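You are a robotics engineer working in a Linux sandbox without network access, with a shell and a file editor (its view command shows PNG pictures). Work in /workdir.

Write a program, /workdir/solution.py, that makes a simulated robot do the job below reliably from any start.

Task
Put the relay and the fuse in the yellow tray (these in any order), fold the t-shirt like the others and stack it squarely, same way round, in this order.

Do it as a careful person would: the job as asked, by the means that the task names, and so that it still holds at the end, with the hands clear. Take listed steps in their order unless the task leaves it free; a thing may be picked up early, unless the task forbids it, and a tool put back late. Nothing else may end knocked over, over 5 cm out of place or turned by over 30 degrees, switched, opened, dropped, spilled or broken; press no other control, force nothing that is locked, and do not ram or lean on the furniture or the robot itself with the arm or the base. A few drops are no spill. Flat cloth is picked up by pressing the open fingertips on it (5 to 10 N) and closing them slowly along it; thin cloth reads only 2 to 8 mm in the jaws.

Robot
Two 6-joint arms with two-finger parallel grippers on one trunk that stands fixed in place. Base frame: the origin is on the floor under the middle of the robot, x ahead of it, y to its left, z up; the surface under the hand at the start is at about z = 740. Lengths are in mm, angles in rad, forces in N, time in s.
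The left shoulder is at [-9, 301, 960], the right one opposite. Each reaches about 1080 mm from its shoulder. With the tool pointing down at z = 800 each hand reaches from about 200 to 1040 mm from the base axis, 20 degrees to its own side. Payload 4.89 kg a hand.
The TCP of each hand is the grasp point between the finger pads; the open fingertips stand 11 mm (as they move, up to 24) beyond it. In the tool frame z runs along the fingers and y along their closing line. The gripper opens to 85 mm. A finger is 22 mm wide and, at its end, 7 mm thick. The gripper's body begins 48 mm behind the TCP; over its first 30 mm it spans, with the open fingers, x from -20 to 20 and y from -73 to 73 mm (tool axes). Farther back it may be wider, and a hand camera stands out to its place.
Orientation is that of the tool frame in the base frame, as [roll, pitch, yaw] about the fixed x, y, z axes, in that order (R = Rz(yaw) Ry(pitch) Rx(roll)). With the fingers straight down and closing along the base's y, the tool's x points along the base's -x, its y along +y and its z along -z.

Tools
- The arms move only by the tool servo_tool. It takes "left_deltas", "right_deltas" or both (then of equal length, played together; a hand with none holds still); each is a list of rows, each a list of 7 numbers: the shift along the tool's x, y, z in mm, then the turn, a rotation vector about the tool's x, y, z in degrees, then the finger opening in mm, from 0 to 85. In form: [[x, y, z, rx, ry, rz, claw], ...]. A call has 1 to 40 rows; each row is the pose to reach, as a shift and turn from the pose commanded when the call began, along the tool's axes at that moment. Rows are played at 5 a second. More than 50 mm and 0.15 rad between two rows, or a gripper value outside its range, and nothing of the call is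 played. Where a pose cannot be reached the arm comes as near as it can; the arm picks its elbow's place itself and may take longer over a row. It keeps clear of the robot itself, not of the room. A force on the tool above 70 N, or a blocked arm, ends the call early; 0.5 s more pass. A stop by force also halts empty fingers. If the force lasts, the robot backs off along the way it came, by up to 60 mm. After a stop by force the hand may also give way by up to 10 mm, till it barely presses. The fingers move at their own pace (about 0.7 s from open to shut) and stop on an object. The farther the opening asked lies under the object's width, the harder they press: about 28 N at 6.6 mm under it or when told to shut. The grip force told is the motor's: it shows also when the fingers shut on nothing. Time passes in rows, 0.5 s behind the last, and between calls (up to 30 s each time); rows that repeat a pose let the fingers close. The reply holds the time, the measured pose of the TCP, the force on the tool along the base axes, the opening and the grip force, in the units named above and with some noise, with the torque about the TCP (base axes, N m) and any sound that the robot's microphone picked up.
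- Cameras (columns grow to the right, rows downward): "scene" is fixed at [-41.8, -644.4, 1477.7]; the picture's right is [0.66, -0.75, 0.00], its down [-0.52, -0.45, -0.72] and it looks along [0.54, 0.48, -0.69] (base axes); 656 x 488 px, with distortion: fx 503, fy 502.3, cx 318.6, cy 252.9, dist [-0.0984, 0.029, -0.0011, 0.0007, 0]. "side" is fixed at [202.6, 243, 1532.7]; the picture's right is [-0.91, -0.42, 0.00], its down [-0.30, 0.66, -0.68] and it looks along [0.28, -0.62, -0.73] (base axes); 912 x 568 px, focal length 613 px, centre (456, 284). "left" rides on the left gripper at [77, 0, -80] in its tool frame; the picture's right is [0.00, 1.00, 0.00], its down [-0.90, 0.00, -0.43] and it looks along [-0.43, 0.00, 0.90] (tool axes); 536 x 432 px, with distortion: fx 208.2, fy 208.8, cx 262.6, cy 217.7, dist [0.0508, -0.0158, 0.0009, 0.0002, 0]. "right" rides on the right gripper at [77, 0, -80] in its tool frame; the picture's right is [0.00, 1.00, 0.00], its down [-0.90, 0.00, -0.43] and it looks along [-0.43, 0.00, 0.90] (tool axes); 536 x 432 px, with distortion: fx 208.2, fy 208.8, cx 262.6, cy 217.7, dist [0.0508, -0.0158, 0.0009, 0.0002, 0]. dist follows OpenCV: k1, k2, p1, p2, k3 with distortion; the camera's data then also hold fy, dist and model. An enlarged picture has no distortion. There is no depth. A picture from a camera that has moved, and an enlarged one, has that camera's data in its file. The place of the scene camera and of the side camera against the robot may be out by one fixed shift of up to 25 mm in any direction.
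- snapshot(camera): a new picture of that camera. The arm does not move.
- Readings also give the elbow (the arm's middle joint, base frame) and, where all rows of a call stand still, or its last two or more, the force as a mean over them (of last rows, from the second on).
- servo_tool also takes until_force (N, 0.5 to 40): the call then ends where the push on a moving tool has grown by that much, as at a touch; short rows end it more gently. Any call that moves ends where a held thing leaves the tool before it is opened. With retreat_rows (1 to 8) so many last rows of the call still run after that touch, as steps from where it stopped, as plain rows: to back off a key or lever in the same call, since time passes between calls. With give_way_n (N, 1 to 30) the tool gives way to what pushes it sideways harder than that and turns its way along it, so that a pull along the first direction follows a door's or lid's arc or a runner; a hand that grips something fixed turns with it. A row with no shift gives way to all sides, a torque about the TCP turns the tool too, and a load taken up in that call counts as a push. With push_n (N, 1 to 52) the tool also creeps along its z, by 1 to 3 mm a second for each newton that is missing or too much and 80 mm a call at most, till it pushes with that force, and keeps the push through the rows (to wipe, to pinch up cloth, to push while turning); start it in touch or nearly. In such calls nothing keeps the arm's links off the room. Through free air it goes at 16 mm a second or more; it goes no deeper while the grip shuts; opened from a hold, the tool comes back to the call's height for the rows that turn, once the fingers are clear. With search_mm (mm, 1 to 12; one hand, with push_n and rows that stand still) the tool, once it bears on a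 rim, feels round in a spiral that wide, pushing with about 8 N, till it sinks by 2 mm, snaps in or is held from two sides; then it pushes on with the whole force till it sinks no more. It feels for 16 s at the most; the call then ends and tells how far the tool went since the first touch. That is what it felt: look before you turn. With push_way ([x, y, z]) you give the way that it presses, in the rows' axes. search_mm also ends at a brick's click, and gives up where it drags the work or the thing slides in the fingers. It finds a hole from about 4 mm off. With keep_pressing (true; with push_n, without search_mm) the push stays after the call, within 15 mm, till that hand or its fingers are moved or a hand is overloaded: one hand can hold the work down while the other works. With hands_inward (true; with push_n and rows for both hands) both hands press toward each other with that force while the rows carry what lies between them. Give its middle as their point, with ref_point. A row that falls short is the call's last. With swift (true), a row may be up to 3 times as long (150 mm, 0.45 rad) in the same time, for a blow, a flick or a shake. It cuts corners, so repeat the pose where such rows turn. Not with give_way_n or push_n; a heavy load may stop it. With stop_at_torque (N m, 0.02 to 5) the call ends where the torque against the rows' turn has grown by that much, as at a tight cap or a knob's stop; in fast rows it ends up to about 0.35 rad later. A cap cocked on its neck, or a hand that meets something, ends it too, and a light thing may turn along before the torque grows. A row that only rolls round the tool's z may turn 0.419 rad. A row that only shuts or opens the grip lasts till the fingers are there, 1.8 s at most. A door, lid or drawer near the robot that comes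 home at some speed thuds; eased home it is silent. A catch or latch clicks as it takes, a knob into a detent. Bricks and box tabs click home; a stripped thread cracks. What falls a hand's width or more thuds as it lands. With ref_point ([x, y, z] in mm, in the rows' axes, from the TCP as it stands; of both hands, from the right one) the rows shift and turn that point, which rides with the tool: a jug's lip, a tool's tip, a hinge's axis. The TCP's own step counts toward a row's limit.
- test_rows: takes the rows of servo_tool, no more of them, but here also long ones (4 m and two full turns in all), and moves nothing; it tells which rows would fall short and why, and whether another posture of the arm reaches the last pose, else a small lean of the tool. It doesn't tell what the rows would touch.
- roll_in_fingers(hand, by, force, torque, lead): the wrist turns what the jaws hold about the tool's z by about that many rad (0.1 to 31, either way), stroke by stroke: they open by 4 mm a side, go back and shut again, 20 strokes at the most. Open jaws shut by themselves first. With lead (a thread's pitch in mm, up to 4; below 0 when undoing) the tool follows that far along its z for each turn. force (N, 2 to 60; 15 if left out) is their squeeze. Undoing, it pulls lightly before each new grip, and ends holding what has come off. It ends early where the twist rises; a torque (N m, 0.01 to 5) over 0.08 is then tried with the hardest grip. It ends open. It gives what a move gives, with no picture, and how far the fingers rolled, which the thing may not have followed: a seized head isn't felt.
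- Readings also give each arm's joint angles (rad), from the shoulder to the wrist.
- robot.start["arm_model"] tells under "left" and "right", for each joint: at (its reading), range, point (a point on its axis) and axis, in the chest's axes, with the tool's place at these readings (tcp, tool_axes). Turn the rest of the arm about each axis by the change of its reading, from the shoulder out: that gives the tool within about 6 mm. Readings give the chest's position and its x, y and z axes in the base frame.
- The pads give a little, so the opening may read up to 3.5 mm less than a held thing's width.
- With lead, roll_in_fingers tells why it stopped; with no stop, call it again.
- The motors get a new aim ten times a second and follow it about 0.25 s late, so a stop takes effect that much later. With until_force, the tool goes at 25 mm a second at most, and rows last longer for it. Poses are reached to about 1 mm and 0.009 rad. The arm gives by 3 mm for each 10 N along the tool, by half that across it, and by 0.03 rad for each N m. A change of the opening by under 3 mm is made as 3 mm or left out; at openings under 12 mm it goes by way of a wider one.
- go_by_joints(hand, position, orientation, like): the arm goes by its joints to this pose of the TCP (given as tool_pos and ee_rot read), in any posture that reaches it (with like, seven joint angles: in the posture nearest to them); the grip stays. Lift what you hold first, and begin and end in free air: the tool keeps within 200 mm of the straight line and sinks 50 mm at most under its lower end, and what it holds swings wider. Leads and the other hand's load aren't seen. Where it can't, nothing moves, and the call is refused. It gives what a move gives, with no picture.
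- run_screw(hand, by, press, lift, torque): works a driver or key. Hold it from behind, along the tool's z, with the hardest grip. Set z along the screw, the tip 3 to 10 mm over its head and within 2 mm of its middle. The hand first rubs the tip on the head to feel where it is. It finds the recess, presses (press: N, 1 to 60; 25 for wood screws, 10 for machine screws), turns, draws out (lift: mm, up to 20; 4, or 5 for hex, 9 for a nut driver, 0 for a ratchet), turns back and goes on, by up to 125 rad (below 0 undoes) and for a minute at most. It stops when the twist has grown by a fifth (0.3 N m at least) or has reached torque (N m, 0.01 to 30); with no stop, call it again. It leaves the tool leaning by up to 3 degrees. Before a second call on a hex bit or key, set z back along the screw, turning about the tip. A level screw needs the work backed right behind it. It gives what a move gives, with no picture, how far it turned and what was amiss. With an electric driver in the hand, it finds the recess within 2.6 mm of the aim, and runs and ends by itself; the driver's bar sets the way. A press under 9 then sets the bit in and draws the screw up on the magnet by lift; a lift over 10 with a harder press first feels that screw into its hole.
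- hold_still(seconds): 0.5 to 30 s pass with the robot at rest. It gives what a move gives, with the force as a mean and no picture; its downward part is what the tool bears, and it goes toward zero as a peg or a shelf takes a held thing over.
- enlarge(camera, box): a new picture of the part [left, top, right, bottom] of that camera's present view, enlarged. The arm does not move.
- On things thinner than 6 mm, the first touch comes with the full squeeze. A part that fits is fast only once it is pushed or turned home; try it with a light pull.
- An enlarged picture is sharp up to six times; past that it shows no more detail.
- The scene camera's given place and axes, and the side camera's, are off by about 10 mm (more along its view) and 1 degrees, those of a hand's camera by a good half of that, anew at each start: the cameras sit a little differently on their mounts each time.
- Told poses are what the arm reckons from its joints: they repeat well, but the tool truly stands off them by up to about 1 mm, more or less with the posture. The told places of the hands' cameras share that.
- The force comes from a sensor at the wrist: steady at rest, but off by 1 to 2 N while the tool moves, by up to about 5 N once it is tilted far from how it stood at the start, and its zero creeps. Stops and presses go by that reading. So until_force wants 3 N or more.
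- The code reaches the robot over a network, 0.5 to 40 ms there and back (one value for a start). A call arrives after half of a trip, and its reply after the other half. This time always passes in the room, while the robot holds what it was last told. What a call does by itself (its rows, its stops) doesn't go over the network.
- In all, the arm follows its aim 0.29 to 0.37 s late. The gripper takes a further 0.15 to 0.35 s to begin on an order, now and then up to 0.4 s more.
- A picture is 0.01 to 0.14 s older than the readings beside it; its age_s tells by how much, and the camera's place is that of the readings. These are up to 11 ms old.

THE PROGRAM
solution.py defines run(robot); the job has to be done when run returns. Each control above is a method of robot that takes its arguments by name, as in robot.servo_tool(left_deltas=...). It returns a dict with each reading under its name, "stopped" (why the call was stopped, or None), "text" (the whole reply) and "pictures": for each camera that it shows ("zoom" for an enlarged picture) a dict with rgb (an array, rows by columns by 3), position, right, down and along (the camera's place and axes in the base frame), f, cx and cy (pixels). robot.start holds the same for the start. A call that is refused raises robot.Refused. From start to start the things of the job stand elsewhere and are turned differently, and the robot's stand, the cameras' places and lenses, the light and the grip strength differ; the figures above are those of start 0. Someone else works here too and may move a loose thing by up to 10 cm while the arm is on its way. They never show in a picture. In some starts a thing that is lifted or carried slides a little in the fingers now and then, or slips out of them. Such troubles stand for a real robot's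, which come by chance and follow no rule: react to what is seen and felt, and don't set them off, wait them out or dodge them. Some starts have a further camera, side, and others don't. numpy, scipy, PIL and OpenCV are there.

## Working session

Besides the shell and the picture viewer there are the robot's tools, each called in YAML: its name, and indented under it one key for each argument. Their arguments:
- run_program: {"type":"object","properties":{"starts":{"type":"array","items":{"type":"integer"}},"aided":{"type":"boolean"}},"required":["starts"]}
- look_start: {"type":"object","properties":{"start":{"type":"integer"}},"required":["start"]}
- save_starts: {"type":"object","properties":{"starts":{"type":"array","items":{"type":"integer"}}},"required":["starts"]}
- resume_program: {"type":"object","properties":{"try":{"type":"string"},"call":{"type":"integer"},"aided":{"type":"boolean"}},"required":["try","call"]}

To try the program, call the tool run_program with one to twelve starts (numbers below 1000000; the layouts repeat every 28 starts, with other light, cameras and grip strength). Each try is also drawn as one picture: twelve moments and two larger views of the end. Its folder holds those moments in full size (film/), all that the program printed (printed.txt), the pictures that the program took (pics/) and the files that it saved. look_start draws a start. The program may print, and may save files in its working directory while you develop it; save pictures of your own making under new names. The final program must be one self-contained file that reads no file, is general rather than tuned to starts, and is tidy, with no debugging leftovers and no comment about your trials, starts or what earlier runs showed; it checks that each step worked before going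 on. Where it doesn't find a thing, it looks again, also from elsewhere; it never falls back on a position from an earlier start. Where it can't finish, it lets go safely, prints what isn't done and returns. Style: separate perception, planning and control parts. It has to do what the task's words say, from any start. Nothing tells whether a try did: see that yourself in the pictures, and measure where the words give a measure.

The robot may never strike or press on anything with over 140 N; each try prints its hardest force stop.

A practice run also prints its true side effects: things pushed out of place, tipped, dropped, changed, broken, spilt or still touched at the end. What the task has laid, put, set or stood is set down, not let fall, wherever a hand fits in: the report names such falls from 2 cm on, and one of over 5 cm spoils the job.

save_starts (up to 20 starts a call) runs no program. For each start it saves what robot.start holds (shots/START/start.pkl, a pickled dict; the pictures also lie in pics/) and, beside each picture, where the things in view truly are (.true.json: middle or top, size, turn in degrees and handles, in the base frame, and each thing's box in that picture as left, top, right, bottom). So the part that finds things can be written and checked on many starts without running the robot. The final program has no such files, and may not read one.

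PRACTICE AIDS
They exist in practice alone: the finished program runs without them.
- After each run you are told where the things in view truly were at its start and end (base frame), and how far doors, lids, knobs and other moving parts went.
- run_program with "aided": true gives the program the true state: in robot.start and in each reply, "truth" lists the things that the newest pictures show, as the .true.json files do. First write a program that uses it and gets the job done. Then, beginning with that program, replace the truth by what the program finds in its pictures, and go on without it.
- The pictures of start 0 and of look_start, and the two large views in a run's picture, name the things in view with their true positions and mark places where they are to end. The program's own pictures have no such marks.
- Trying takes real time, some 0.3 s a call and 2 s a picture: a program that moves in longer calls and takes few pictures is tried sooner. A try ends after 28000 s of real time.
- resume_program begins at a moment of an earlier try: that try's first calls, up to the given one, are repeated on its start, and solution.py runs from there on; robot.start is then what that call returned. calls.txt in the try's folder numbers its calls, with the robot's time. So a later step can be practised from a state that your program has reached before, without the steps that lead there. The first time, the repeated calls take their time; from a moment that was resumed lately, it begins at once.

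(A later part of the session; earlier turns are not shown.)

```bash
cd /workdir && cat src/c_kin.py src/e_ctl.py src/f_job.py
```

```text
# ======================================================================================
# Planning: arm geometry and paths
# ======================================================================================
# A hand's pose is [x, y, z, yaw, lean x, lean y, gap]. At yaw 0 the fingers close along y; the
# lean is the level direction in which the fingers point, scaled by their angle from straight down.
YAW, LEAN, GAP = 3, slice(4, 6), 6
FINGERS_DOWN = np.diag([-1.0, 1.0, -1.0])


def pose(xy, z, yaw, gap, lean=(0.0, 0.0)):
    return vec(xy[0], xy[1], z, yaw, lean[0], lean[1], gap)


def shifted(p, dz=0.0, gap=None, xy=None):
    q = p.copy()
    q[2] += dz
    if gap is not None:
        q[GAP] = gap
    if xy is not None:
        q[:2] = xy
    return q


def lean_rotation(lean):
    return Rotation.from_rotvec(np.c_[lean[:, 1], -lean[:, 0], np.zeros(len(lean))], degrees=True)


def tool_axes(poses):
    spin = Rotation.from_rotvec(np.outer(poses[:, YAW], UP), degrees=True)
    return (lean_rotation(poses[:, LEAN]) * spin).as_matrix() @ FINGERS_DOWN


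def fingertip(gap):
    """How far the fingertips stand beyond the TCP."""
    return 24.0 - 13.0 * (gap / 85.0) ** 2


class Arm:
    """Closed-form geometry of one arm."""
    UPPER, FORE, OFFSET, WRIST, HAND = 425.0, 392.0, 134.0, 100.0, 242.0
    NEAREST, FARTHEST, SPIN = 245.0, 797.0, 163.0
    RADII = vec(62, 60, 45, 44, 44, 44, 22, 16, 16)

    def __init__(self, name, start):
        self.name, self.side = name, SIDE[name]
        self.base = vec(*start['chest position']) + start['arm_model'][name]['point'][0]

    def heading(self, point):
        d = point[..., :2] - self.base[:2]
        return angle_of(d) + self.side * np.degrees(np.arcsin(np.minimum(1, self.OFFSET / norm(d, axis=-1))))

    def wrist(self, points, pointing):
        """The wrist's two joints, the arm's level direction and the link between the joints."""
        outer = points - self.HAND * pointing
        a = np.radians(self.heading(outer))
        ahead = np.stack([np.cos(a), np.sin(a), 0 * a], -1)
        link = unit(np.cross(pointing, np.cross(UP, ahead)))
        return outer - self.WRIST * link, outer, ahead, link

    def stretch(self, points, lean):
        """Distance from the shoulder to the wrist."""
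        tilt = np.radians(norm(lean, axis=-1, keepdims=True))
        pointing = np.concatenate([unit(lean) * np.sin(tilt), -np.cos(tilt)], -1)
        inner, _, ahead, _ = self.wrist(points, pointing)
        d = inner - self.base
        out = (d * ahead).sum(-1)
        return np.where((out < 120) & (d[..., 2] < 350), out, np.hypot(out, d[..., 2]))

    def leaned(self, poses):
        """The poses with as much more lean along the arm as it takes to reach them."""
        extra = np.arange(-50.0, 101.0, 2.0)
        a = np.radians(self.heading(poses))
        ahead = np.c_[np.cos(a), np.sin(a)]
        leans = poses[:, None, LEAN] + extra[:, None] * ahead[:, None]
        length = self.stretch(poses[:, None, :3], leans)
        miss = np.maximum(np.maximum(length - self.FARTHEST, self.NEAREST - length) - 0.01, 0)
        out = poses.copy()
        out[:, LEAN] = leans[np.arange(len(poses)), np.argmin(10 * miss + abs(extra), 1)]
        return out

    def shape(self, poses):
        """Room left to the arm's limits at each pose, and its links as line segments."""
        axes, p = tool_axes(poses), poses[:, :3]
        x, y, z = axes[..., 0], axes[..., 1], axes[..., 2]
        inner, outer, ahead, link = self.wrist(p, z)
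        out, rise = ((inner - self.base) * ahead).sum(1), inner[:, 2] - self.base[2]
        length = np.hypot(out, rise)
        bend = np.clip((self.UPPER ** 2 + length ** 2 - self.FORE ** 2) / (2 * self.UPPER * length), -1, 1)
        lift = (np.arctan2(rise, out) + np.arccos(bend))[:, None]
        elbow = self.base + self.UPPER * (np.cos(lift) * ahead + np.sin(lift) * UP)
        inward = -self.side * np.cross(UP, ahead)
        spin = np.degrees(np.arctan2(-(y * link).sum(1), -(x * link).sum(1)))
        turned = poses[:, YAW] - angle_of(ahead)
        spin = turned + wrap(spin - turned)
        back = elbow + 138 * inward
        trunk = np.maximum(self.side * back[:, 1] - 170, back[:, 0] - 60)
        room = np.min([self.FARTHEST + 8 - length, length - self.NEAREST + 30, 3 * (self.SPIN - abs(spin)), trunk], 0)
        half = poses[:, GAP, None]
        links = [(self.base + 138 * inward, back), (back, elbow), (elbow, inner - 127 * inward),
                 (inner - 165 * inward, inner - 30 * inward), (inner - 30 * link, outer - 30 * link),
                 (outer - 25 * z, p - 85 * z), (p + 77 * x - 12 * y - 90 * z, p + 77 * x + 12 * y - 90 * z)]
        links += [(p + s * (0.3 * half + 30) * y - 45 * z, p + s * (half / 2 + 2) * y + 6 * z) for s in (1, -1)]
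        return room, np.stack([np.stack(ends, 1) for ends in links], 1)

    def pose_of(self, position, axes, gap):
        pointing = axes[:, 2]
        lean = unit(pointing[:2]) * np.degrees(np.arctan2(norm(pointing[:2]), -pointing[2]))
        level = lean_rotation(lean[None]).as_matrix()[0].T @ axes @ FINGERS_DOWN
        heading = self.heading(position - self.HAND * pointing)
        return pose(position, position[2], heading + wrap(angle_of(level[:, 0]) - heading), gap, lean)


def link_distance(first, second):
    """Least gap between the links of two arms, pose by pose."""
    a, b = first[:, :, None], second[:, None]
    u, v, w = a[..., 1, :] - a[..., 0, :], b[..., 1, :] - b[..., 0, :], a[..., 0, :] - b[..., 0, :]
    uu, uv, vv, uw, vw = ((i * j).sum(-1) for i, j in ((u, u), (u, v), (v, v), (u, w), (v, w)))
    s = np.clip((uv * vw - vv * uw) / (uu * vv - uv * uv + 1e-6), 0, 1)
    t = np.clip((uv * s + vw) / vv, 0, 1)
    s = np.clip((uv * t - uw) / uu, 0, 1)
    gaps = norm(w + s[..., None] * u - t[..., None] * v, axis=-1) - Arm.RADII[:, None] - Arm.RADII
    return gaps.min((1, 2))


def wall_room(links, wall):
    """Room between an arm and the wall behind the table, pose by pose."""
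    return wall - 10 - (links[..., 0].max(2) + Arm.RADII).max(1)


def spare_room(arms, paths, wall):
    """Least room to any limit or to the other arm along paths of equal length; below 0 is no good."""
    (room_l, links_l), (room_r, links_r) = (arms[h].shape(paths[h]) for h in HANDS)
    low = min((links[:, 2:7, :, 2].min(2) - Arm.RADII[2:7]).min() for links in (links_l, links_r)) - TABLE - 22
    return min(room_l.min() + 40 * (room_l.min() > 0), room_r.min() + 40 * (room_r.min() > 0), 3 * low,
               link_distance(links_l, links_r).min() - 25, 2 * min(wall_room(k, wall).min() for k in (links_l, links_r)))


def densify(arms, waypoints, step=12.0):
    """Closely spaced, reachable poses through waypoints that both hands pass together."""
    count = max(len(w) for w in waypoints.values())
    full = {h: np.array(list(w) + [w[-1]] * (count - len(w))) for h, w in waypoints.items()}
    scale = vec(1, 1, 1, 4, 4, 4, 0.3)
    lengths = np.max([norm(np.diff(w, axis=0) * scale, axis=1) for w in full.values()], 0)
    marks = [i + np.arange(n) / n for i, n in enumerate(np.maximum(1, np.ceil(lengths / step)).astype(int))]
    marks = np.concatenate(marks + [[count - 1]])
    return {h: arms[h].leaned(np.stack([np.interp(marks, np.arange(count), c) for c in w.T], 1))
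            for h, w in full.items()}


def timed(paths, speed, turn_rate=95.0, ramp=0.5):
    """Poses a fifth of a second apart along dense paths, easing in and out."""
    spans = np.max([np.maximum(norm(np.diff(p[:, :3], axis=0), axis=1) / speed,
                               norm(np.diff(p[:, 3:6], axis=0), axis=1) / turn_rate) for p in paths.values()], 0)
    clock = np.r_[0, np.cumsum(np.maximum(spans, 1e-4))]
    count = max(1, int(np.ceil((clock[-1] + min(ramp, clock[-1])) / 0.2)))
    middles = (np.arange(count) + 0.5) * 0.2
    pace = np.minimum(1, np.minimum(middles, middles[::-1]) / ramp)
    marks = np.cumsum(pace) / pace.sum() * clock[-1]
    return {h: np.stack([np.interp(marks, clock, c) for c in p.T], 1) for h, p in paths.items()}



# ======================================================================================
# Control: hands and eyes
# ======================================================================================
class Hands:
    """Moves both hands and keeps track of where they were told to be."""

    def __init__(self, robot):
        self.robot, self.reading = robot, robot.start
        self.arms = {h: Arm(h, robot.start) for h in HANDS}
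        self.pose = {h: self.measured(h, min(85.0, robot.start[h + '_finger_gap'])) for h in HANDS}
        self.mounts, self.wall = {h: [] for h in HANDS}, np.inf
        self.first_views = [self.view_of(h, robot.start['pictures'][h]) for h in HANDS]

    def measured(self, hand, gap):
        axes = Rotation.from_euler('xyz', self.reading[hand + '_ee_rot']).as_matrix()
        return self.arms[hand].pose_of(vec(*self.reading[hand + '_tool_pos']), axes, gap)

    def gap(self, hand):
        return self.reading[hand + '_finger_gap']

    def force(self, hand):
        return vec(*self.reading[hand + '_contact_force'])

    def play(self, rows, **options):
        """Plays poses at five a second. Returns why the robot stopped early, or None."""
        count = len(next(iter(rows.values())))
        for first in range(0, count, 40):
            arguments, swift = dict(options), False
            for hand, poses in rows.items():
                poses = np.vstack([self.pose[hand], poses[first:first + 40]])
                axes = tool_axes(poses)
                turns = Rotation.from_matrix(axes[0].T @ axes)
                swift |= norm(np.diff(poses[:, :3], axis=0), axis=1).max() > 49
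                swift |= (turns[:-1].inv() * turns[1:]).magnitude().max() > 0.147
                arguments[hand + '_deltas'] = np.c_[(poses[1:, :3] - poses[0, :3]) @ axes[0],
                                                    turns[1:].as_rotvec(degrees=True), poses[1:, GAP]].tolist()
            if swift:
                arguments['swift'] = True
            try:
                self.reading = self.robot.servo_tool(**arguments)
            except self.robot.Refused as refusal:
                return str(refusal)
            why = self.reading['stopped'] or ('out of reach' if 'out of reach' in self.reading['text'] else None)
            for hand, poses in rows.items():
                goal = poses[first:first + 40][-1]
                gap = goal[GAP] if not why or self.pose[hand][GAP] == goal[GAP] else np.clip(self.gap(hand), 0, 85)
                seen = self.measured(hand, gap)
                self.pose[hand] = seen if why or norm(seen[:3] - goal[:3]) > 15 else goal.copy()
            if why:
                return why
        return None

    def run(self, *stages):
        """Plays stages of rows as one move; a hand that a stage leaves out holds still in it."""
        last = dict(self.pose)
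        rows = {h: [] for stage in stages for h in stage}
        for stage in stages:
            count = len(next(iter(stage.values())))
            for hand in rows:
                rows[hand] += list(stage.get(hand, [last[hand]] * count))
                last[hand] = rows[hand][-1]
        why = self.play({h: np.array(r) for h, r in rows.items()})
        if why:
            raise Trouble('a move was cut short: %s' % why)

    def room(self, goals, start=None):
        start = start or self.pose
        dense = densify(self.arms, {h: [start[h]] + list(goals.get(h, [])) for h in HANDS}, 30.0)
        return spare_room(self.arms, {h: p[1:] if len(p) > 1 else p for h, p in dense.items()}, self.wall)

    def move(self, *legs, speed=650.0):
        """Moves through waypoints. A leg is a dict of them by hand, or such a dict and its own speed."""
        start, stages = dict(self.pose), []
        for leg in legs:
            goals, pace = leg if isinstance(leg, tuple) else (leg, speed)
            if self.room(goals, start) < -12:
                raise Trouble('the arms have no room for a move')
            stages.append(timed(densify(self.arms, {h: [start[h]] + list(w) for h, w in goals.items()}), pace))
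            start.update({h: rows[-1] for h, rows in stages[-1].items()})
        self.run(*stages)

    def grip(self, hands, gap):
        self.run({h: [shifted(self.pose[h], 0.1 * k, gap) for k in range(1, 7)] for h in hands})

    def touch_down(self, hand, depth, force):
        """Lowers a hand slowly till it bears on something. Tells whether it did."""
        rows = [shifted(self.pose[hand], -dz) for dz in np.arange(2.5, depth + 1, 2.5)]
        return self.play({hand: np.array(rows)}, until_force=force) is not None

    def wait(self, seconds):
        self.reading = self.robot.hold_still(seconds=seconds)

    def view_of(self, hand, picture):
        if len(self.mounts[hand]) < 5 and self.gap(hand) > 84.5 and 'dist' in picture:
            error = View(picture).mount_error()
            self.mounts[hand] += [] if error is None else [error]
        return View(picture, np.median(self.mounts[hand] or [np.zeros(4)], 0))

    def look(self, hand):
        return self.view_of(hand, self.robot.snapshot(camera=hand)['pictures'][hand])

    def look_closely(self, hand, view, corners, z):
        """An enlarged picture of the part of a hand's present view that holds these points."""
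        u, v = view.project(corners, z)
        rows, columns = view.kind.shape
        box = np.clip([u.min(), v.min(), u.max(), v.max()], 0, [columns, rows] * 2).astype(int)
        if min(box[2:] - box[:2]) < 20:
            return view
        return self.view_of(hand, self.robot.enlarge(camera=hand, box=box.tolist())['pictures']['zoom'])


# ======================================================================================
# Control: the job
# ======================================================================================
class Bench:
    """What is known of the work place, and the looking that it takes."""

    def __init__(self, hands):
        self.hands, self.arms = hands, hands.arms
        self.mat = self.tray = self.pile = self.floor = None

    @property
    def near(self):
        return self.mat.centre[0] - self.mat.length / 2

    def parked(self, hand, farther=0.0):
        y = SIDE[hand] * (max(420, SIDE[hand] * self.mat.centre[1] + 520) + farther)
        return pose((430, y), 1200, 0, self.hands.pose[hand][GAP])

    def travel(self, goals, height=900.0, then=()):
        """Takes hands up and over to their goals; an idle hand that is in the way steps aside."""
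        hands, best = self.hands, None
        paths = {h: [shifted(hands.pose[h], max(0, height - hands.pose[h][2]))] + list(w) for h, w in goals.items()}
        plans = [[paths]]
        for farther in (0.0, 280.0):
            both = {h: [shifted(hands.pose[h], max(0, height - hands.pose[h][2])), self.parked(h, farther)]
                    for h in HANDS if h not in goals and hands.pose[h][GAP] > 20 and self.mat}
            both.update(paths)
            plans += [[both]] + [[{h: w} for h, w in order] for order in itertools.permutations(both.items())]
        for plan in plans:
            start, room = dict(hands.pose), np.inf
            for leg in plan:
                room = min(room, hands.room(leg, start))
                start.update({h: w[-1] for h, w in leg.items()})
            if best is None or room > best[0] + 5:
                best = room, plan
            if room > 15:
                break
        hands.move(*best[1], *then)

    def survey(self, spread=0.0):
        """Pictures of the whole mat from both hands."""
        spots = {h: self.mat.centre + vec(-30, SIDE[h] * (300 + spread)) for h in HANDS}
        self.travel({h: [lookout(self.arms[h], vec(xy[0], np.clip(xy[1], *sorted((-50 * SIDE[h], 900 * SIDE[h])))), 660)]
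                     for h, xy in spots.items()})
        return [self.hands.look(h) for h in HANDS]

    def explore(self):
        """Finds the mat and the tray."""
        views = self.hands.first_views
        for lean in (0.0, -15.0, 15.0):
            self.hands.move({h: [pose(p[:2], 1260, 0, 85, (lean, 0))] for h, p in self.hands.pose.items()})
            views = views + [self.hands.look(h) for h in HANDS]
            self.mat = find_mat(views)
            if self.mat:
                break
        else:
            raise Trouble('the mat is not to be seen')
        for spread in (0.0, 150.0, -100.0):
            views = views + self.survey(spread)
            self.mat = find_mat(views)
            self.tray = find_tray(views[2:], self.mat)
            self.pile = find_pile(views[-2:], self.mat)
            if self.tray and self.pile:
                self.hands.wall = self.mat.centre[0] + self.mat.length / 2 + 10
                return views[-2:]
        raise Trouble('the tray or the pile is not to be seen')

    def overlook(self, points, z, among=HANDS):
        """A picture of these points from above, and the hand that took it."""
        _, goal, hand = max((overlook(self.arms[h], points, z, self.hands.wall) + (h,) for h in among), key=lambda o: o[0])
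        goals, other = {hand: [goal]}, self.hands.pose[OTHER[hand]]
        if norm(other[:2] - points.mean(0)) < 480:
            goals[OTHER[hand]] = [shifted(self.parked(OTHER[hand]), gap=85)]
        self.travel(goals, 880)
        return self.hands.look(hand), hand

    def hand_for(self, *spots):
        """The hand that reaches these spots more easily."""
        return min(HANDS, key=lambda h: max(abs(norm(xy - self.arms[h].base[:2]) - 600) for xy in spots))


class Parts:
    """Puts the small parts in the tray."""
    NAMES = ('relay', 'fuse')

    def __init__(self, bench):
        self.bench, self.hands = bench, bench.hands
        self.seen, self.mistaken = {}, []

    def candidates(self, view, name):
        """What may be a part in a picture; the relay's white label is not the fuse."""
        found = find_parts(view, name, self.bench.mat)
        relays = find_parts(view, 'relay', self.bench.mat)[:1] if name == 'fuse' and found else []
        return [f for f in found if all(norm(f[1].centre - relay.centre) > 22 for _, relay in relays)]

    def note(self, views, names=NAMES):
        """Notes where these pictures show the parts; the clearest sight of each counts."""
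        for name in names:
            found = [(flaw + 0.4 * sum(norm(box.centre - xy) < 40 for xy in self.mistaken), box)
                     for view in views for flaw, box in self.candidates(view, name)]
            flaw, box = min(found, key=lambda f: f[0], default=(np.inf, None))
            self.seen[name] = box if flaw < 0.8 else None

    def stowed(self, name):
        return self.seen[name] is not None and self.bench.tray.outside(self.seen[name].centre) < -8

    def find(self, name):
        """Looks over the mat, then along its edges from outside."""
        bench, mat = self.bench, self.bench.mat
        if self.seen[name] is None:
            self.note(bench.survey(), [name])
        for ahead, left in ((-1, 0.75), (-1, 0.3), (-0.2, 1.05), (-0.3, 0.4), (-1, -0.2), (0.3, 0.6)):
            if self.seen[name] is not None:
                return
            xy = mat.point(ahead * (mat.length / 2 + 20), left * mat.width / 2)
            hand = bench.hand_for(xy)
            with suppress(Trouble):
                bench.travel({hand: [camera_pose(bench.arms[hand], xy, TABLE + 380, bench.arms[hand].heading(xy))]})
                self.note([self.hands.look(hand)], [name])
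        if self.seen[name] is None:
            raise Trouble('the %s is not to be seen' % name)

    def sight(self, hand, name, around):
        """The part in a new picture, and the tray too if that shows."""
        view = self.hands.look(hand)
        self.bench.tray = find_tray([view], self.bench.mat) or self.bench.tray
        found = [box for _, box in self.candidates(view, name) if norm(box.centre - around) < 150]
        self.seen[name] = found[0] if found else None
        if not found:
            self.mistaken.append(around)
            raise Trouble('the %s is no longer where it was' % name)
        return found[0]

    def pick(self, hand, name):
        hands, arm, part = self.hands, self.hands.arms[hand], self.seen[name]
        for _ in range(4):
            eye = 2 * part.centre - self.bench.mat.nearest(part.centre, 40 if name == 'fuse' else 0)
            self.bench.travel({hand: [camera_pose(arm, eye, TABLE + 250, arm.heading(eye))]}, 860)
            part, before = self.sight(hand, name, part.centre), part
            if norm(part.centre - before.centre) > 35:
                continue
            others = [self.bench.tray] + [box for n, box in self.seen.items() if n != name and box is not None]
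            grasp = part_grasp(arm, part, name == 'relay' or part.length > 1.6 * part.width, others)
            hands.move({hand: [shifted(grasp, 62)]})
            if norm(self.sight(hand, name, part.centre).centre - part.centre) < 14:
                break
            part = self.seen[name]
        else:
            raise Trouble('the %s does not stay put' % name)
        hands.move({hand: [grasp]}, speed=140)
        hands.grip([hand], 10)
        if hands.gap(hand) < 14:
            raise Trouble('the %s is not in the fingers' % name)

    def place(self, hand, name):
        hands, arm = self.hands, self.hands.arms[hand]
        low = hands.pose[hand]
        for height in (45, 45, 17):
            tray = self.bench.tray
            slots = [tray.point(s * 0.21 * tray.length, 0) for s in (1, -1)]
            other = next((self.seen[n] for n in self.NAMES if n != name and self.stowed(n)), None)
            slot = max(slots, key=lambda xy: xy[0] if other is None else norm(xy - other.centre))
            goal = pose(slot, low[2] + height, nearest_yaw(arm, slot, tray.angle + 90), low[GAP])
            if height == 17:
                hands.move({hand: [goal]}, speed=120)
            elif norm(goal[:2] - hands.pose[hand][:2]) > 12:
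                self.bench.travel({hand: [goal]}, goal[2] + 14 * (other is not None))
                self.bench.tray = find_tray([hands.look(hand)], self.bench.mat) or tray
            if hands.gap(hand) < 14:
                raise Trouble('the %s slipped out' % name)
        hands.touch_down(hand, 20, 4)
        hands.grip([hand], hands.gap(hand) + 18)
        hands.move({hand: [shifted(hands.pose[hand], 75)]}, speed=250)

    def check(self, hand):
        tray, arm = self.bench.tray, self.hands.arms[hand]
        self.bench.travel({hand: [lookout(arm, tray.centre, 380, arm.heading(tray.centre))]}, 840)
        view, before = self.hands.look(hand), dict(self.seen)
        self.bench.tray = find_tray([view], self.bench.mat) or tray
        self.note([view])
        return before

    def stow_all(self, views):
        self.note(views)
        for _ in range(8):
            name = next((n for n in self.NAMES if not self.stowed(n)), None)
            if name is None:
                return
            self.find(name)
            if self.stowed(name):
                continue
            hand = self.bench.hand_for(self.seen[name].centre, self.bench.tray.centre)
            try:
                self.pick(hand, name)
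                self.place(hand, name)
            except Trouble as trouble:
                print('Trying again: %s.' % trouble)
                self.let_go(hand)
            before = self.check(hand)
            self.seen.update({n: box for n, box in before.items() if n != name and self.seen[n] is None})
        if not all(self.stowed(n) for n in self.NAMES):
            raise Trouble('the relay or the fuse is not in the tray')

    def let_go(self, hand):
        """Sets down whatever the hand still holds and opens it."""
        hands = self.hands
        if hands.pose[hand][GAP] < 20:
            if hands.gap(hand) > 14:
                hands.touch_down(hand, min(95, hands.pose[hand][2] - TABLE - 20), 4)
            hands.grip([hand], min(85, hands.gap(hand) + 25))


class Pile:
    """Slides the pile of folded shirts to where the work needs it, and back."""

    def __init__(self, bench):
        self.bench, self.hands, self.level = bench, bench.hands, PILE_TOP
        views = bench.survey()
        bench.floor = Floor(views, bench.mat)
        bench.pile = find_pile(views, bench.mat, bench.pile) or bench.pile
        view = self.sight()
        self.home = bench.pile = collar_first(view, bench.pile)

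    def sight(self):
        """Finds the pile anew. Returns the picture."""
        bench = self.bench
        for margin in (60, 200, 330):
            box = bench.pile._replace(length=PACKET[0] + margin, width=PACKET[1] + margin)
            view, _ = bench.overlook(box.corners(), self.level, ['right'])
            pile = find_pile([view], bench.mat, bench.pile, self.level)
            if pile:
                moved, bench.pile = norm(pile.centre - box.centre), pile
                if moved < margin / 2 + 15:
                    return view
        raise Trouble('the pile is not to be seen')

    def slide(self, strain, room=None):
        """Pushes the pile as long as that lowers a strain. Returns the strain that is left."""
        bench, hands = self.bench, self.hands
        pushes = Pushes(hands.arms['right'], bench.mat, room or bench.floor)
        self.sight()
        for _ in range(9):
            push = pushes.best(bench.pile, strain)
            if push is None:
                break
            course, expected = pushes.course(bench.pile, *push)
            note('push %s -> %s' % (push, expected))
            try:
                bench.travel({'right': [shifted(course[0], 125)]}, 890, [({'right': course[:1]}, 220)])
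                bench.pile = expected
                hands.move(({'right': course[1:-1]}, 120), ({'right': [course[-1], shifted(course[-1], 110)]}, 260))
            except Trouble as trouble:
                print('Looking at the pile again: %s.' % trouble)
            self.sight()
            note('pile %s' % (bench.pile,), pile=True)
        return strain(np.array([complex(*bench.pile.centre)]), np.radians([bench.pile.angle]))[0]

    def off_home(self, centres, angles):
        return abs(centres - complex(*self.home.centre)) + 3 * abs(wrap(np.degrees(angles) - self.home.angle))

    def clear_lane(self, y):
        """Slides the pile aside till all of it lies to the right of a line."""
        def strain(centres, angles):
            reach = abs(np.sin(angles)) * PACKET[0] / 2 + abs(np.cos(angles)) * PACKET[1] / 2
            return np.maximum(0, centres.imag + reach - y) + 0.1 * self.off_home(centres, angles)

        self.slide(strain)

    def put_back(self):
        self.slide(self.off_home)
        pile = self.bench.pile
        if norm(pile.centre - self.home.centre) > 40 or abs(wrap(pile.angle - self.home.angle)) > 20:
            raise Trouble('the pile is not back in its place')
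```

```bash
cd /workdir && cat src/b_see.py src/b2_cloth.py
```

```text
# ======================================================================================
# Perception: pictures and things
# ======================================================================================
UNKNOWN, MAT, CLOTH, YELLOW, RED, PALE = range(6)
MAT_COLOUR = vec(110, 145, 185)
# Outline of an open fingertip in its hand's camera (across and down, per unit of depth), and its depth.
FINGER = np.array([[0.496, 0.251], [0.46, 0.203], [0.39, 0.203], [0.363, 0.316], [0.37, 0.357], [0.415, 0.459]])
FINGER_DEPTH = 112.0


def sample(image, u, v, mode=cv2.INTER_LINEAR):
    """The image at the given columns and rows, in an array of any shape."""
    flat = np.zeros((2, -(-u.size // 1024) * 1024), np.float32)
    flat[:, :u.size] = u.ravel(), v.ravel()
    values = cv2.remap(image, flat[0].reshape(-1, 1024), flat[1].reshape(-1, 1024), mode)
    return values.reshape(flat.shape[1], -1)[:u.size].reshape(u.shape + image.shape[2:])


def along_outline(corners, step, closed=True):
    """Evenly spaced points on a polygon, with the normals that point to the right of its course."""
    points, normals = [], []
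    for a, b in zip(corners, np.roll(corners, -1, 0) if closed else corners[1:]):
        count = max(1, int(round(norm(b - a) / step)))
        points.append(a + np.outer((np.arange(count) + 0.5) / count, b - a))
        normals.append(np.tile(-across(unit(b - a)), (count, 1)))
    return np.vstack(points), np.vstack(normals)


def polish(cost, guess, steps):
    """The nearest minimum of a cost."""
    simplex = guess + np.vstack([0 * steps, np.diag(steps)])
    return minimize(cost, guess, method='Nelder-Mead', options=dict(initial_simplex=simplex, xatol=0.2, fatol=1e-3)).x


def disc(radius):
    return cv2.getStructuringElement(cv2.MORPH_ELLIPSE, (2 * int(radius) + 1,) * 2)


def grown(mask, radius):
    return (cv2.dilate if radius > 0 else cv2.erode)(mask.astype(np.uint8), disc(abs(radius))) > 0


def blobs(mask, least):
    """The connected parts of a mask that have at least so many pixels, largest first."""
    count, labels, stats, _ = cv2.connectedComponentsWithStats(mask.astype(np.uint8))
    order = sorted(range(1, count), key=lambda i: -stats[i, cv2.CC_STAT_AREA])
    return [labels == i for i in order if stats[i, cv2.CC_STAT_AREA] >= least]


class View:
    """One picture: where its pixels look and what kind of surface each shows."""

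    def __init__(self, picture, mount=(0.0, 0.0, 0.0, 0.0)):
        self.axes = np.array([picture[k] for k in ('right', 'down', 'along')], float)
        self.position = vec(*picture['position']) + vec(*mount[:3]) @ self.axes
        self.axes = Rotation.from_rotvec([0, 0, -mount[3]]).as_matrix() @ self.axes
        self.lens = np.array([[picture['f'], 0, picture['cx']],
                              [0, picture.get('fy', picture['f']), picture['cy']], [0, 0, 1]])
        self.dist = vec(*picture.get('dist', np.zeros(5)))
        rgb = cv2.GaussianBlur(np.asarray(picture['rgb'], np.float32), (0, 0), 0.6)
        blue = (rgb[..., 2] > 1.15 * rgb[..., 0]) & (rgb[..., 2] > 70)
        self.rgb = rgb * (MAT_COLOUR / np.median(rgb[blue], 0) if blue.mean() > 0.03 else np.ones(3)).astype('f4')
        hue, sat, self.value = cv2.split(cv2.cvtColor(self.rgb / 255, cv2.COLOR_RGB2HSV))
        hue, lit = (hue + 90) % 360 - 90, self.value > 0.2
        self.kind = np.select([(hue > 190) & (hue < 235) & (sat > 0.24) & (self.value > 0.3),
                               (hue > 9) & (hue < np.where(sat > 0.56, 30, 26)) & (sat > 0.42) & lit,
                               (hue > 40) & (hue < 70) & (sat > np.where(self.value > 0.95, 0.36, 0.5)) & lit,
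                               (hue > -30) & (hue < 5) & (sat > 0.38) & lit,
                               (sat <= 0.24) & (self.value > 0.55)], [MAT, CLOTH, YELLOW, RED, PALE]).astype(np.uint8)

    def pixels(self, x, y):
        k1, k2, p1, p2, k3 = self.dist.tolist()
        r2 = np.minimum(x * x + y * y, 4.0)
        bulge = 1 + r2 * (k1 + r2 * (k2 + r2 * k3))
        return ((x * bulge + 2 * p1 * x * y + p2 * (r2 + 2 * x * x)) * self.lens[0, 0] + self.lens[0, 2],
                (y * bulge + 2 * p2 * x * y + p1 * (r2 + 2 * y * y)) * self.lens[1, 1] + self.lens[1, 2])

    def project(self, xy, z):
        local = (xy - self.position[:2]) @ self.axes[:, :2].T + np.multiply.outer(z - self.position[2], self.axes[:, 2])
        depth = np.maximum(local[..., 2], 1e-3)
        return self.pixels(np.clip(local[..., 0] / depth, -9, 9), np.clip(local[..., 1] / depth, -9, 9))

    def kinds(self, xy, z):
        return sample(self.kind, *self.project(xy, z), cv2.INTER_NEAREST)

    def shows(self, xy, z):
        return sample(np.ones_like(self.kind), *self.project(xy, z), cv2.INTER_NEAREST) > 0

    def rays(self, mask):
        pixels = np.argwhere(mask)[:, None, ::-1].astype(np.float64)
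        flat = cv2.undistortPoints(np.ascontiguousarray(pixels), self.lens, self.dist)[:, 0]
        return np.c_[flat, np.ones(len(flat))] @ self.axes

    def on_level(self, mask, z):
        """Where the marked pixels meet a level plane."""
        rays = self.rays(mask)
        return self.position[:2] + rays[:, :2] * (z - self.position[2]) / np.minimum(rays[:, 2:], -0.05)

    def mount_error(self):
        """Shift and roll of a hand's camera, from where its open fingertips show; None if unclear."""
        steps = np.arange(-0.11, 0.11, 0.002)
        shifts = np.stack(np.meshgrid(steps, steps), -1).reshape(-1, 1, 2)
        found = []
        for side in (-1, 1):
            points, normals = (a * (side, 1) for a in along_outline(FINGER, 0.012, closed=False))
            dark, light = (sample(self.value, *self.pixels(*np.moveaxis(points + shifts + s * normals, -1, 0)))
                           for s in (0.008, -0.008))
            score = np.tanh((light - dark) / 0.2).mean(1) - 0.5 * dark.mean(1)
            if score.max() < 0.45:
                return None
            found.append(shifts[score > score.max() - 0.02].mean((0, 1)))
        middle, spread = (found[0] + found[1]) / 2, (found[1] - found[0]) / 0.8
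        shift = FINGER_DEPTH * vec(-middle[0] - 0.28 * spread[1], 0.28 * spread[0] - middle[1], spread[0])
        return np.r_[shift, -spread[1]]


class Patch(namedtuple('Patch', 'centre angle length width')):
    """A rectangle on the table; its length runs along its angle."""

    def local(self, xy):
        return (xy - self.centre) @ np.array([way(self.angle), way(self.angle + 90)]).T

    def point(self, ahead, left):
        return self.centre + ahead * way(self.angle) + left * way(self.angle + 90)

    def outside(self, xy):
        """How far points lie outside of it; negative inside."""
        return (abs(self.local(xy)) - vec(self.length, self.width) / 2).max(-1)

    def nearest(self, xy, margin):
        """The nearest point that lies inside by a margin."""
        half = vec(self.length, self.width) / 2 - margin
        return self.point(*np.clip(self.local(xy), -half, half))

    def corners(self):
        return np.array([self.point(a * self.length / 2, b * self.width / 2)
                         for a, b in ((1, -1), (1, 1), (-1, 1), (-1, -1))])

    @staticmethod
    def around(points):
        centre, (a, b), angle = cv2.minAreaRect(points.astype(np.float32))
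        return Patch(vec(*centre), wrap(angle + 90 * (b > a), 180), max(a, b), min(a, b))


class Chart:
    """A level grid over a part of the table."""

    def __init__(self, low, high, step):
        self.low, self.step = vec(*low), step
        self.xy = np.stack(np.meshgrid(*(np.arange(a, b, step) for a, b in zip(low, high)), indexing='ij'), -1)

    def read(self, image, xy, mode=cv2.INTER_NEAREST):
        cells = (xy - self.low) / self.step
        return sample(image, cells[..., 1], cells[..., 0], mode)

    @classmethod
    def over(cls, patch, margin, step):
        return cls(patch.corners().min(0) - margin, patch.corners().max(0) + margin, step)

    def outline(self, mask):
        """The outer border of a mask, counter-clockwise."""
        found = cv2.findContours(mask.astype(np.uint8), cv2.RETR_EXTERNAL, cv2.CHAIN_APPROX_NONE)[0]
        return self.low + self.step * max(found, key=len)[:, 0, ::-1]


def find_mat(views):
    """The blue mat, whose edges run along the base's axes."""
    chart = Chart((0, -1700), (1600, 1100), 5.0)
    parts = blobs(grown(grown(np.any([v.kinds(chart.xy, TABLE) == MAT for v in views], 0), -2), 5), 6000)
    if not parts:
        return None
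    rows, columns = (np.flatnonzero(n > 0.25 * n.max())[[0, -1]] for n in (parts[0].sum(1), parts[0].sum(0)))
    low, high = chart.xy[rows[0] + 3, columns[0] + 3], chart.xy[rows[1] - 3, columns[1] - 3]
    return Patch((low + high) / 2, 0.0, *(high - low))


def find_tray(views, mat):
    """The tray's rim, from the view that shows it best."""
    found = []
    for view in views:
        for part in blobs(view.kind == YELLOW, 300)[:3]:
            rim = Patch.around(view.on_level(part, TABLE + 27))
            cut = part[[0, -1]].any() or part[:, [0, -1]].any()
            if not cut and mat.outside(rim.centre) < 120 and 145 < rim.length < 215 and 110 < rim.width < 175:
                found.append((norm(view.position[:2] - rim.centre), rim))
    return min(found, key=lambda f: f[0])[1] if found else None


def find_parts(view, name, mat):
    """All that may be the relay or the fuse, as (flaw, outline), best first."""
    kind, ground = view.kind, np.isin(view.kind, (MAT, YELLOW))
    redness = (view.rgb[..., 0] - view.rgb[..., 1]) / (view.rgb.sum(-1) + 30)
    enclosed = grown(grown(ground, 22), -23)
    seeds = [kind == RED, np.isin(kind, (RED, CLOTH))] if name == 'relay' else [grown(grown((kind == PALE) & enclosed, -1), 1)]
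    seeds.append(grown(grown(~ground & enclosed, -2), 2))
    found = []
    for part in (p for mask in seeds for p in blobs(grown(grown(mask, 2), -2), 14)[:40]):
        if part.sum() > 9000 or part[[0, -1]].any() or part[:, [0, -1]].any():
            continue
        hull = cv2.convexHull(np.ascontiguousarray(np.argwhere(part)[:, ::-1]).astype(np.int32))
        part = cv2.fillConvexPoly(np.zeros(kind.shape, np.uint8), hull, 1) > 0
        points = view.on_level(part, TABLE + (19 if name == 'relay' else 23))
        box = Patch.around(points)._replace(centre=points.mean(0))
        if mat.outside(box.centre) > 60 or not (13 < box.width < 55 and box.length < 95):
            continue
        near = grown(part, 2 + 0.12 * np.sqrt(part.sum()))
        ring = near & ~grown(part, 1)
        grey = (kind == UNKNOWN) & (view.value < 0.38) & (abs(redness) < 0.03)
        red = (redness[part] > 0.08).mean()
        flaw = 3 * grey[near].mean() + 0.5 * (1 - ground[ring].mean()) + (kind[ring] == CLOTH).mean()
        if name == 'relay':
            flaw += abs(box.width - 30) / 25 + 4 * max(0, 0.4 - red) + 0.5 * ((kind[part] == PALE).mean() < 0.02)
        else:
            flaw += abs(box.width - 23) / 20 + 4 * red + 2 * max(0, 0.5 - (kind[part] == PALE).mean())
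            flaw += 6 * np.isin(kind[grown(part, 2)], (RED, CLOTH)).mean()
        if flaw < 0.75:
            found.append((flaw + norm(box.centre - view.position[:2]) / 2000, box))
    return sorted(found, key=lambda f: f[0])


def find_pile(views, mat, guess=None, level=PILE_TOP):
    """The folded shirts: the rectangle that has cloth inside and none around it. It points the way of the guess."""
    chart = Chart.over(guess or mat, 170, 3.0)
    kinds = [v.kinds(chart.xy, level) for v in views]
    bare = np.any([k == MAT for k in kinds], 0)
    cloth = np.any([k == CLOTH for k in kinds], 0) & ~bare
    bare |= ~cloth & np.any([v.shows(chart.xy, level) for v in views], 0)
    depth = ndimage.distance_transform_edt(grown(grown(cloth, 2), -2)) * chart.step
    if guess:
        depth *= norm(chart.xy - guess.centre, axis=-1) < 160
    if depth.max() < 0.4 * PACKET[1]:
        return None
    field = cv2.GaussianBlur(cloth.astype('f4') - bare, (0, 0), 2.0)

    def misfit(p):
        points, normals = along_outline(Patch(p[:2], p[2], *PACKET).corners(), 12.0)
        return sum((chart.read(field, points + d * normals, cv2.INTER_LINEAR)
                    - chart.read(field, points - d * normals, cv2.INTER_LINEAR)).mean() for d in (7, 14, 28)) / 6

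    seeds = chart.xy[depth > 0.85 * depth.max()]
    tries = [np.r_[xy, a] for xy in seeds[::len(seeds) // 25 + 1] for a in range(-90, 90, 10)]
    best = min((polish(misfit, p, vec(10, 10, 3)) for p in sorted(tries, key=misfit)[:4]), key=misfit)
    ahead = guess.angle if guess else 0.0
    return Patch(best[:2], ahead + wrap(best[2] - ahead, 180), *PACKET) if misfit(best) < -0.5 else None


def collar_first(view, pile):
    """The pile, pointing to the end at which its collar shows."""
    def pattern(sense):
        grid = Chart((60, -80), (150, 80), 2.0).xy * (sense, 1)
        xy = pile.centre + grid @ np.array([way(pile.angle), way(pile.angle + 90)])
        shade = np.log(sample(view.rgb[..., 1], *view.project(xy, PILE_TOP)) + 5)
        return np.percentile(cv2.GaussianBlur(shade, (0, 0), 8) - cv2.GaussianBlur(shade, (0, 0), 1.5), 95)

    return pile if 1.3 * pattern(1) > pattern(-1) else pile._replace(angle=wrap(pile.angle + 180))


class Floor(Chart):
    """How much room each spot of the table has to the things that stand on the mat, and to the wall."""

    def __init__(self, views, mat):
        half = vec(mat.length, mat.width) / 2
        super().__init__(mat.centre - half - 400, mat.centre + half + 400, 4.0)
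        free = np.any([np.isin(v.kinds(self.xy, TABLE), (MAT, CLOTH)) for v in views], 0)
        seen = np.any([v.shows(self.xy, TABLE) for v in views], 0)
        taken = grown(grown(seen & ~free & (mat.outside(self.xy) < -20), -4), 4)
        self.room = ndimage.distance_transform_edt(~taken & (self.xy[..., 0] < mat.centre[0] + half[0])).astype('f4') * self.step

    def __call__(self, xy):
        return self.read(self.room, xy)


# ======================================================================================
# Perception: the loose shirt
# ======================================================================================
# A place on the flat shirt is (distance down from the top of the collar, distance from the middle).
LENGTH, HALF_WIDTH = 660.0, 238.0
SLEEVE = np.array([(285.0, 250), (297, 286), (171, 371), (60, 215)])


def neckline(depth, half=85.0, count=9):
    b = np.linspace(half, -half, count)
    return np.c_[depth * (1 - (b / half) ** 2) ** 0.65, b]


COLLAR = np.vstack([SLEEVE[-1:], neckline(22), SLEEVE[-1:] * (1, -1)])


class Sheet(Chart):
    """Where the loose shirt lies on the mat, seen from above. What the pile hides is unknown."""

    def __init__(self, views, mat, pile, level=TABLE + 5):
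        half = vec(mat.length, mat.width) / 2 + 30
        super().__init__(mat.centre - half, mat.centre + half, 3.0)
        cloth, bare = np.zeros((2,) + self.xy.shape[:2], bool)
        for view in views:
            kind, clear = view.kinds(self.xy, level), mat.outside(self.xy) < 8
            for z in (TABLE, TABLE + 20, PILE_TOP) if pile else ():
                share = (z - level) / (view.position[2] - level)
                clear &= pile.outside(self.xy + share * (view.position[:2] - self.xy)) > 17
            cloth |= clear & (kind == CLOTH)
            bare |= clear & np.isin(kind, (MAT, YELLOW))
        parts = blobs(grown(grown(cloth & ~bare, -2), 2), 300)
        if not parts:
            raise Trouble('the shirt is not to be seen')
        self.mask = ndimage.binary_fill_holes(parts[0])
        self.points = self.xy[self.mask]
        self.area = len(self.points) * self.step ** 2
        self.field = cv2.GaussianBlur(self.mask.astype('f4') - (bare & ~self.mask), (0, 0), 1.7)

    def tip(self, reach, depth=42.0):
        """A spot just inside the cloth where a measure (one value for each point) is greatest, and the way in."""
        end = self.points[np.argmax(reach)]
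        inward = unit(self.points[norm(self.points - end, axis=1) < depth].mean(0) - end)
        return end + depth / 2 * inward, inward

    def edge(self, xy, direction, reach=330.0):
        """Where a line from a point first meets the cloth."""
        line = xy + np.outer(np.arange(0, reach, 1.5), direction)
        inside = self.read(self.mask.astype('f4'), line, cv2.INTER_LINEAR) > 0.5
        if not inside.any():
            raise Trouble('the shirt does not lie where it was laid')
        return line[np.argmax(inside)]

    def agreement(self, chain, frames):
        """How well a piece of outline follows the cloth's edge, for each frame (x, y, angle); 1 is best."""
        points, normals = (a @ (1, 1j) for a in along_outline(chain, 12.0, closed=False))
        origins, turns = (frames[:, :2] @ (1, 1j))[:, None], np.exp(1j * np.radians(frames[:, 2:]))
        inner, outer = (origins + turns * (points + s * normals) for s in (-8, 8))
        inner, outer = (self.read(self.field, np.stack([z.real, z.imag], -1), cv2.INTER_LINEAR) for z in (inner, outer))
        return (inner - outer).sum(1) / (0.6 + 0.7 * (abs(inner) + abs(outer) > 0.3) * 2).sum(1)


def find_collar(sheet):
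    """Frames in which the shoulders and a sleeve fit the cloth's edge, as (fit, frame), best first."""
    def fit(frames):
        sleeves = [sheet.agreement(chain, frames) for chain in (SLEEVE, SLEEVE[::-1] * (1, -1))]
        return 0.45 * sheet.agreement(COLLAR, frames) + 0.25 * sheet.agreement(COLLAR[1:-1], frames) \
            + 0.3 * np.max(sleeves, 0)

    border = sheet.outline(sheet.mask)[::3]
    tries = np.vstack([np.c_[border - 22 * way(a), np.full(len(border), a)] for a in np.arange(0.0, 360, 6)])
    tries, found = tries[np.argsort(-fit(tries))], []
    while len(found) < 3 and len(tries):
        best = polish(lambda p: -fit(p[None])[0], tries[0], vec(8, 8, 3))
        found.append((fit(best[None])[0], Patch(best[:2], best[2], 0, 0)))
        tries = tries[norm(tries[:, :2] - tries[0, :2], axis=1) > 70]
    return sorted(found, key=lambda f: -f[0])


def neckline_strength(view, frame):
    """How clearly a line runs across the cloth where the front's neckline would be."""
    offsets = np.arange(-30.0, 45.0, 1.5)
    curve = neckline(85, count=41)[6:-6]
    normals = unit(np.gradient(curve, axis=0)) @ np.array([[0, 1], [-1, 0]])
    best = 0.0
    for shift in (-12, -6, 0, 6, 12):
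        local = curve[:, None] + (0, shift) + offsets[:, None] * normals[:, None]
        xy = frame.centre + local @ np.array([way(frame.angle), way(frame.angle + 90)])
        shade = np.log(sample(view.rgb[..., 1], *view.project(xy, TABLE + 4)) + 5)
        ridge = ndimage.gaussian_filter1d(shade, 4.0, axis=1) - ndimage.gaussian_filter1d(shade, 1.0, axis=1)
        best = max(best, np.percentile(ndimage.maximum_filter1d(ridge, 3, axis=1), 30, axis=0)[8:-8].max())
    return best


def refit_collar(sheet, frame):
    """The frame near a given one that fits the shoulders, the near sleeve and the near side best, and that fit."""
    flank = np.array([(340.0, HALF_WIDTH), (295, HALF_WIDTH)])

    def fit(p):
        return sum(w * sheet.agreement(chain, p[None])[0] for w, chain in (
            (0.5, COLLAR), (0.25, COLLAR[1:-1]), (0.1, SLEEVE), (0.15, flank)))

    tries = [np.r_[frame.point(a, b), frame.angle + turn] for a in (-24, -12, 0, 12, 24) for b in (-24, -12, 0, 12, 24) for turn in (-5, 0, 5)]
    best = polish(lambda p: -fit(p), max(tries, key=fit), vec(6, 6, 2))
    return fit(best), Patch(best[:2], best[2], 0, 0)


def lengths(sheet, frame, sides):
    """How far the cloth reaches from the collar, along lines at these distances from the middle."""
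    return vec(*(frame.local(sheet.edge(frame.point(LENGTH + 90, b), -way(frame.angle), 650))[0] for b in sides))


def widths(sheet, frame, a):
    """Where the cloth's near and far edges lie, so far down from the collar."""
    return vec(*(frame.local(sheet.edge(frame.point(a, 380 * s), -s * way(frame.angle + 90), 380))[1] for s in (1, -1)))


def overhangs(sheet, pile):
    """How far cloth stands out over each of the pile's edges: collar end, left, other end, right."""
    local = pile.local(sheet.points)
    local = local[pile.outside(sheet.points) < 200]
    return np.r_[local.max(0), -local.min(0)] - np.tile(PACKET, 2) / 2
```

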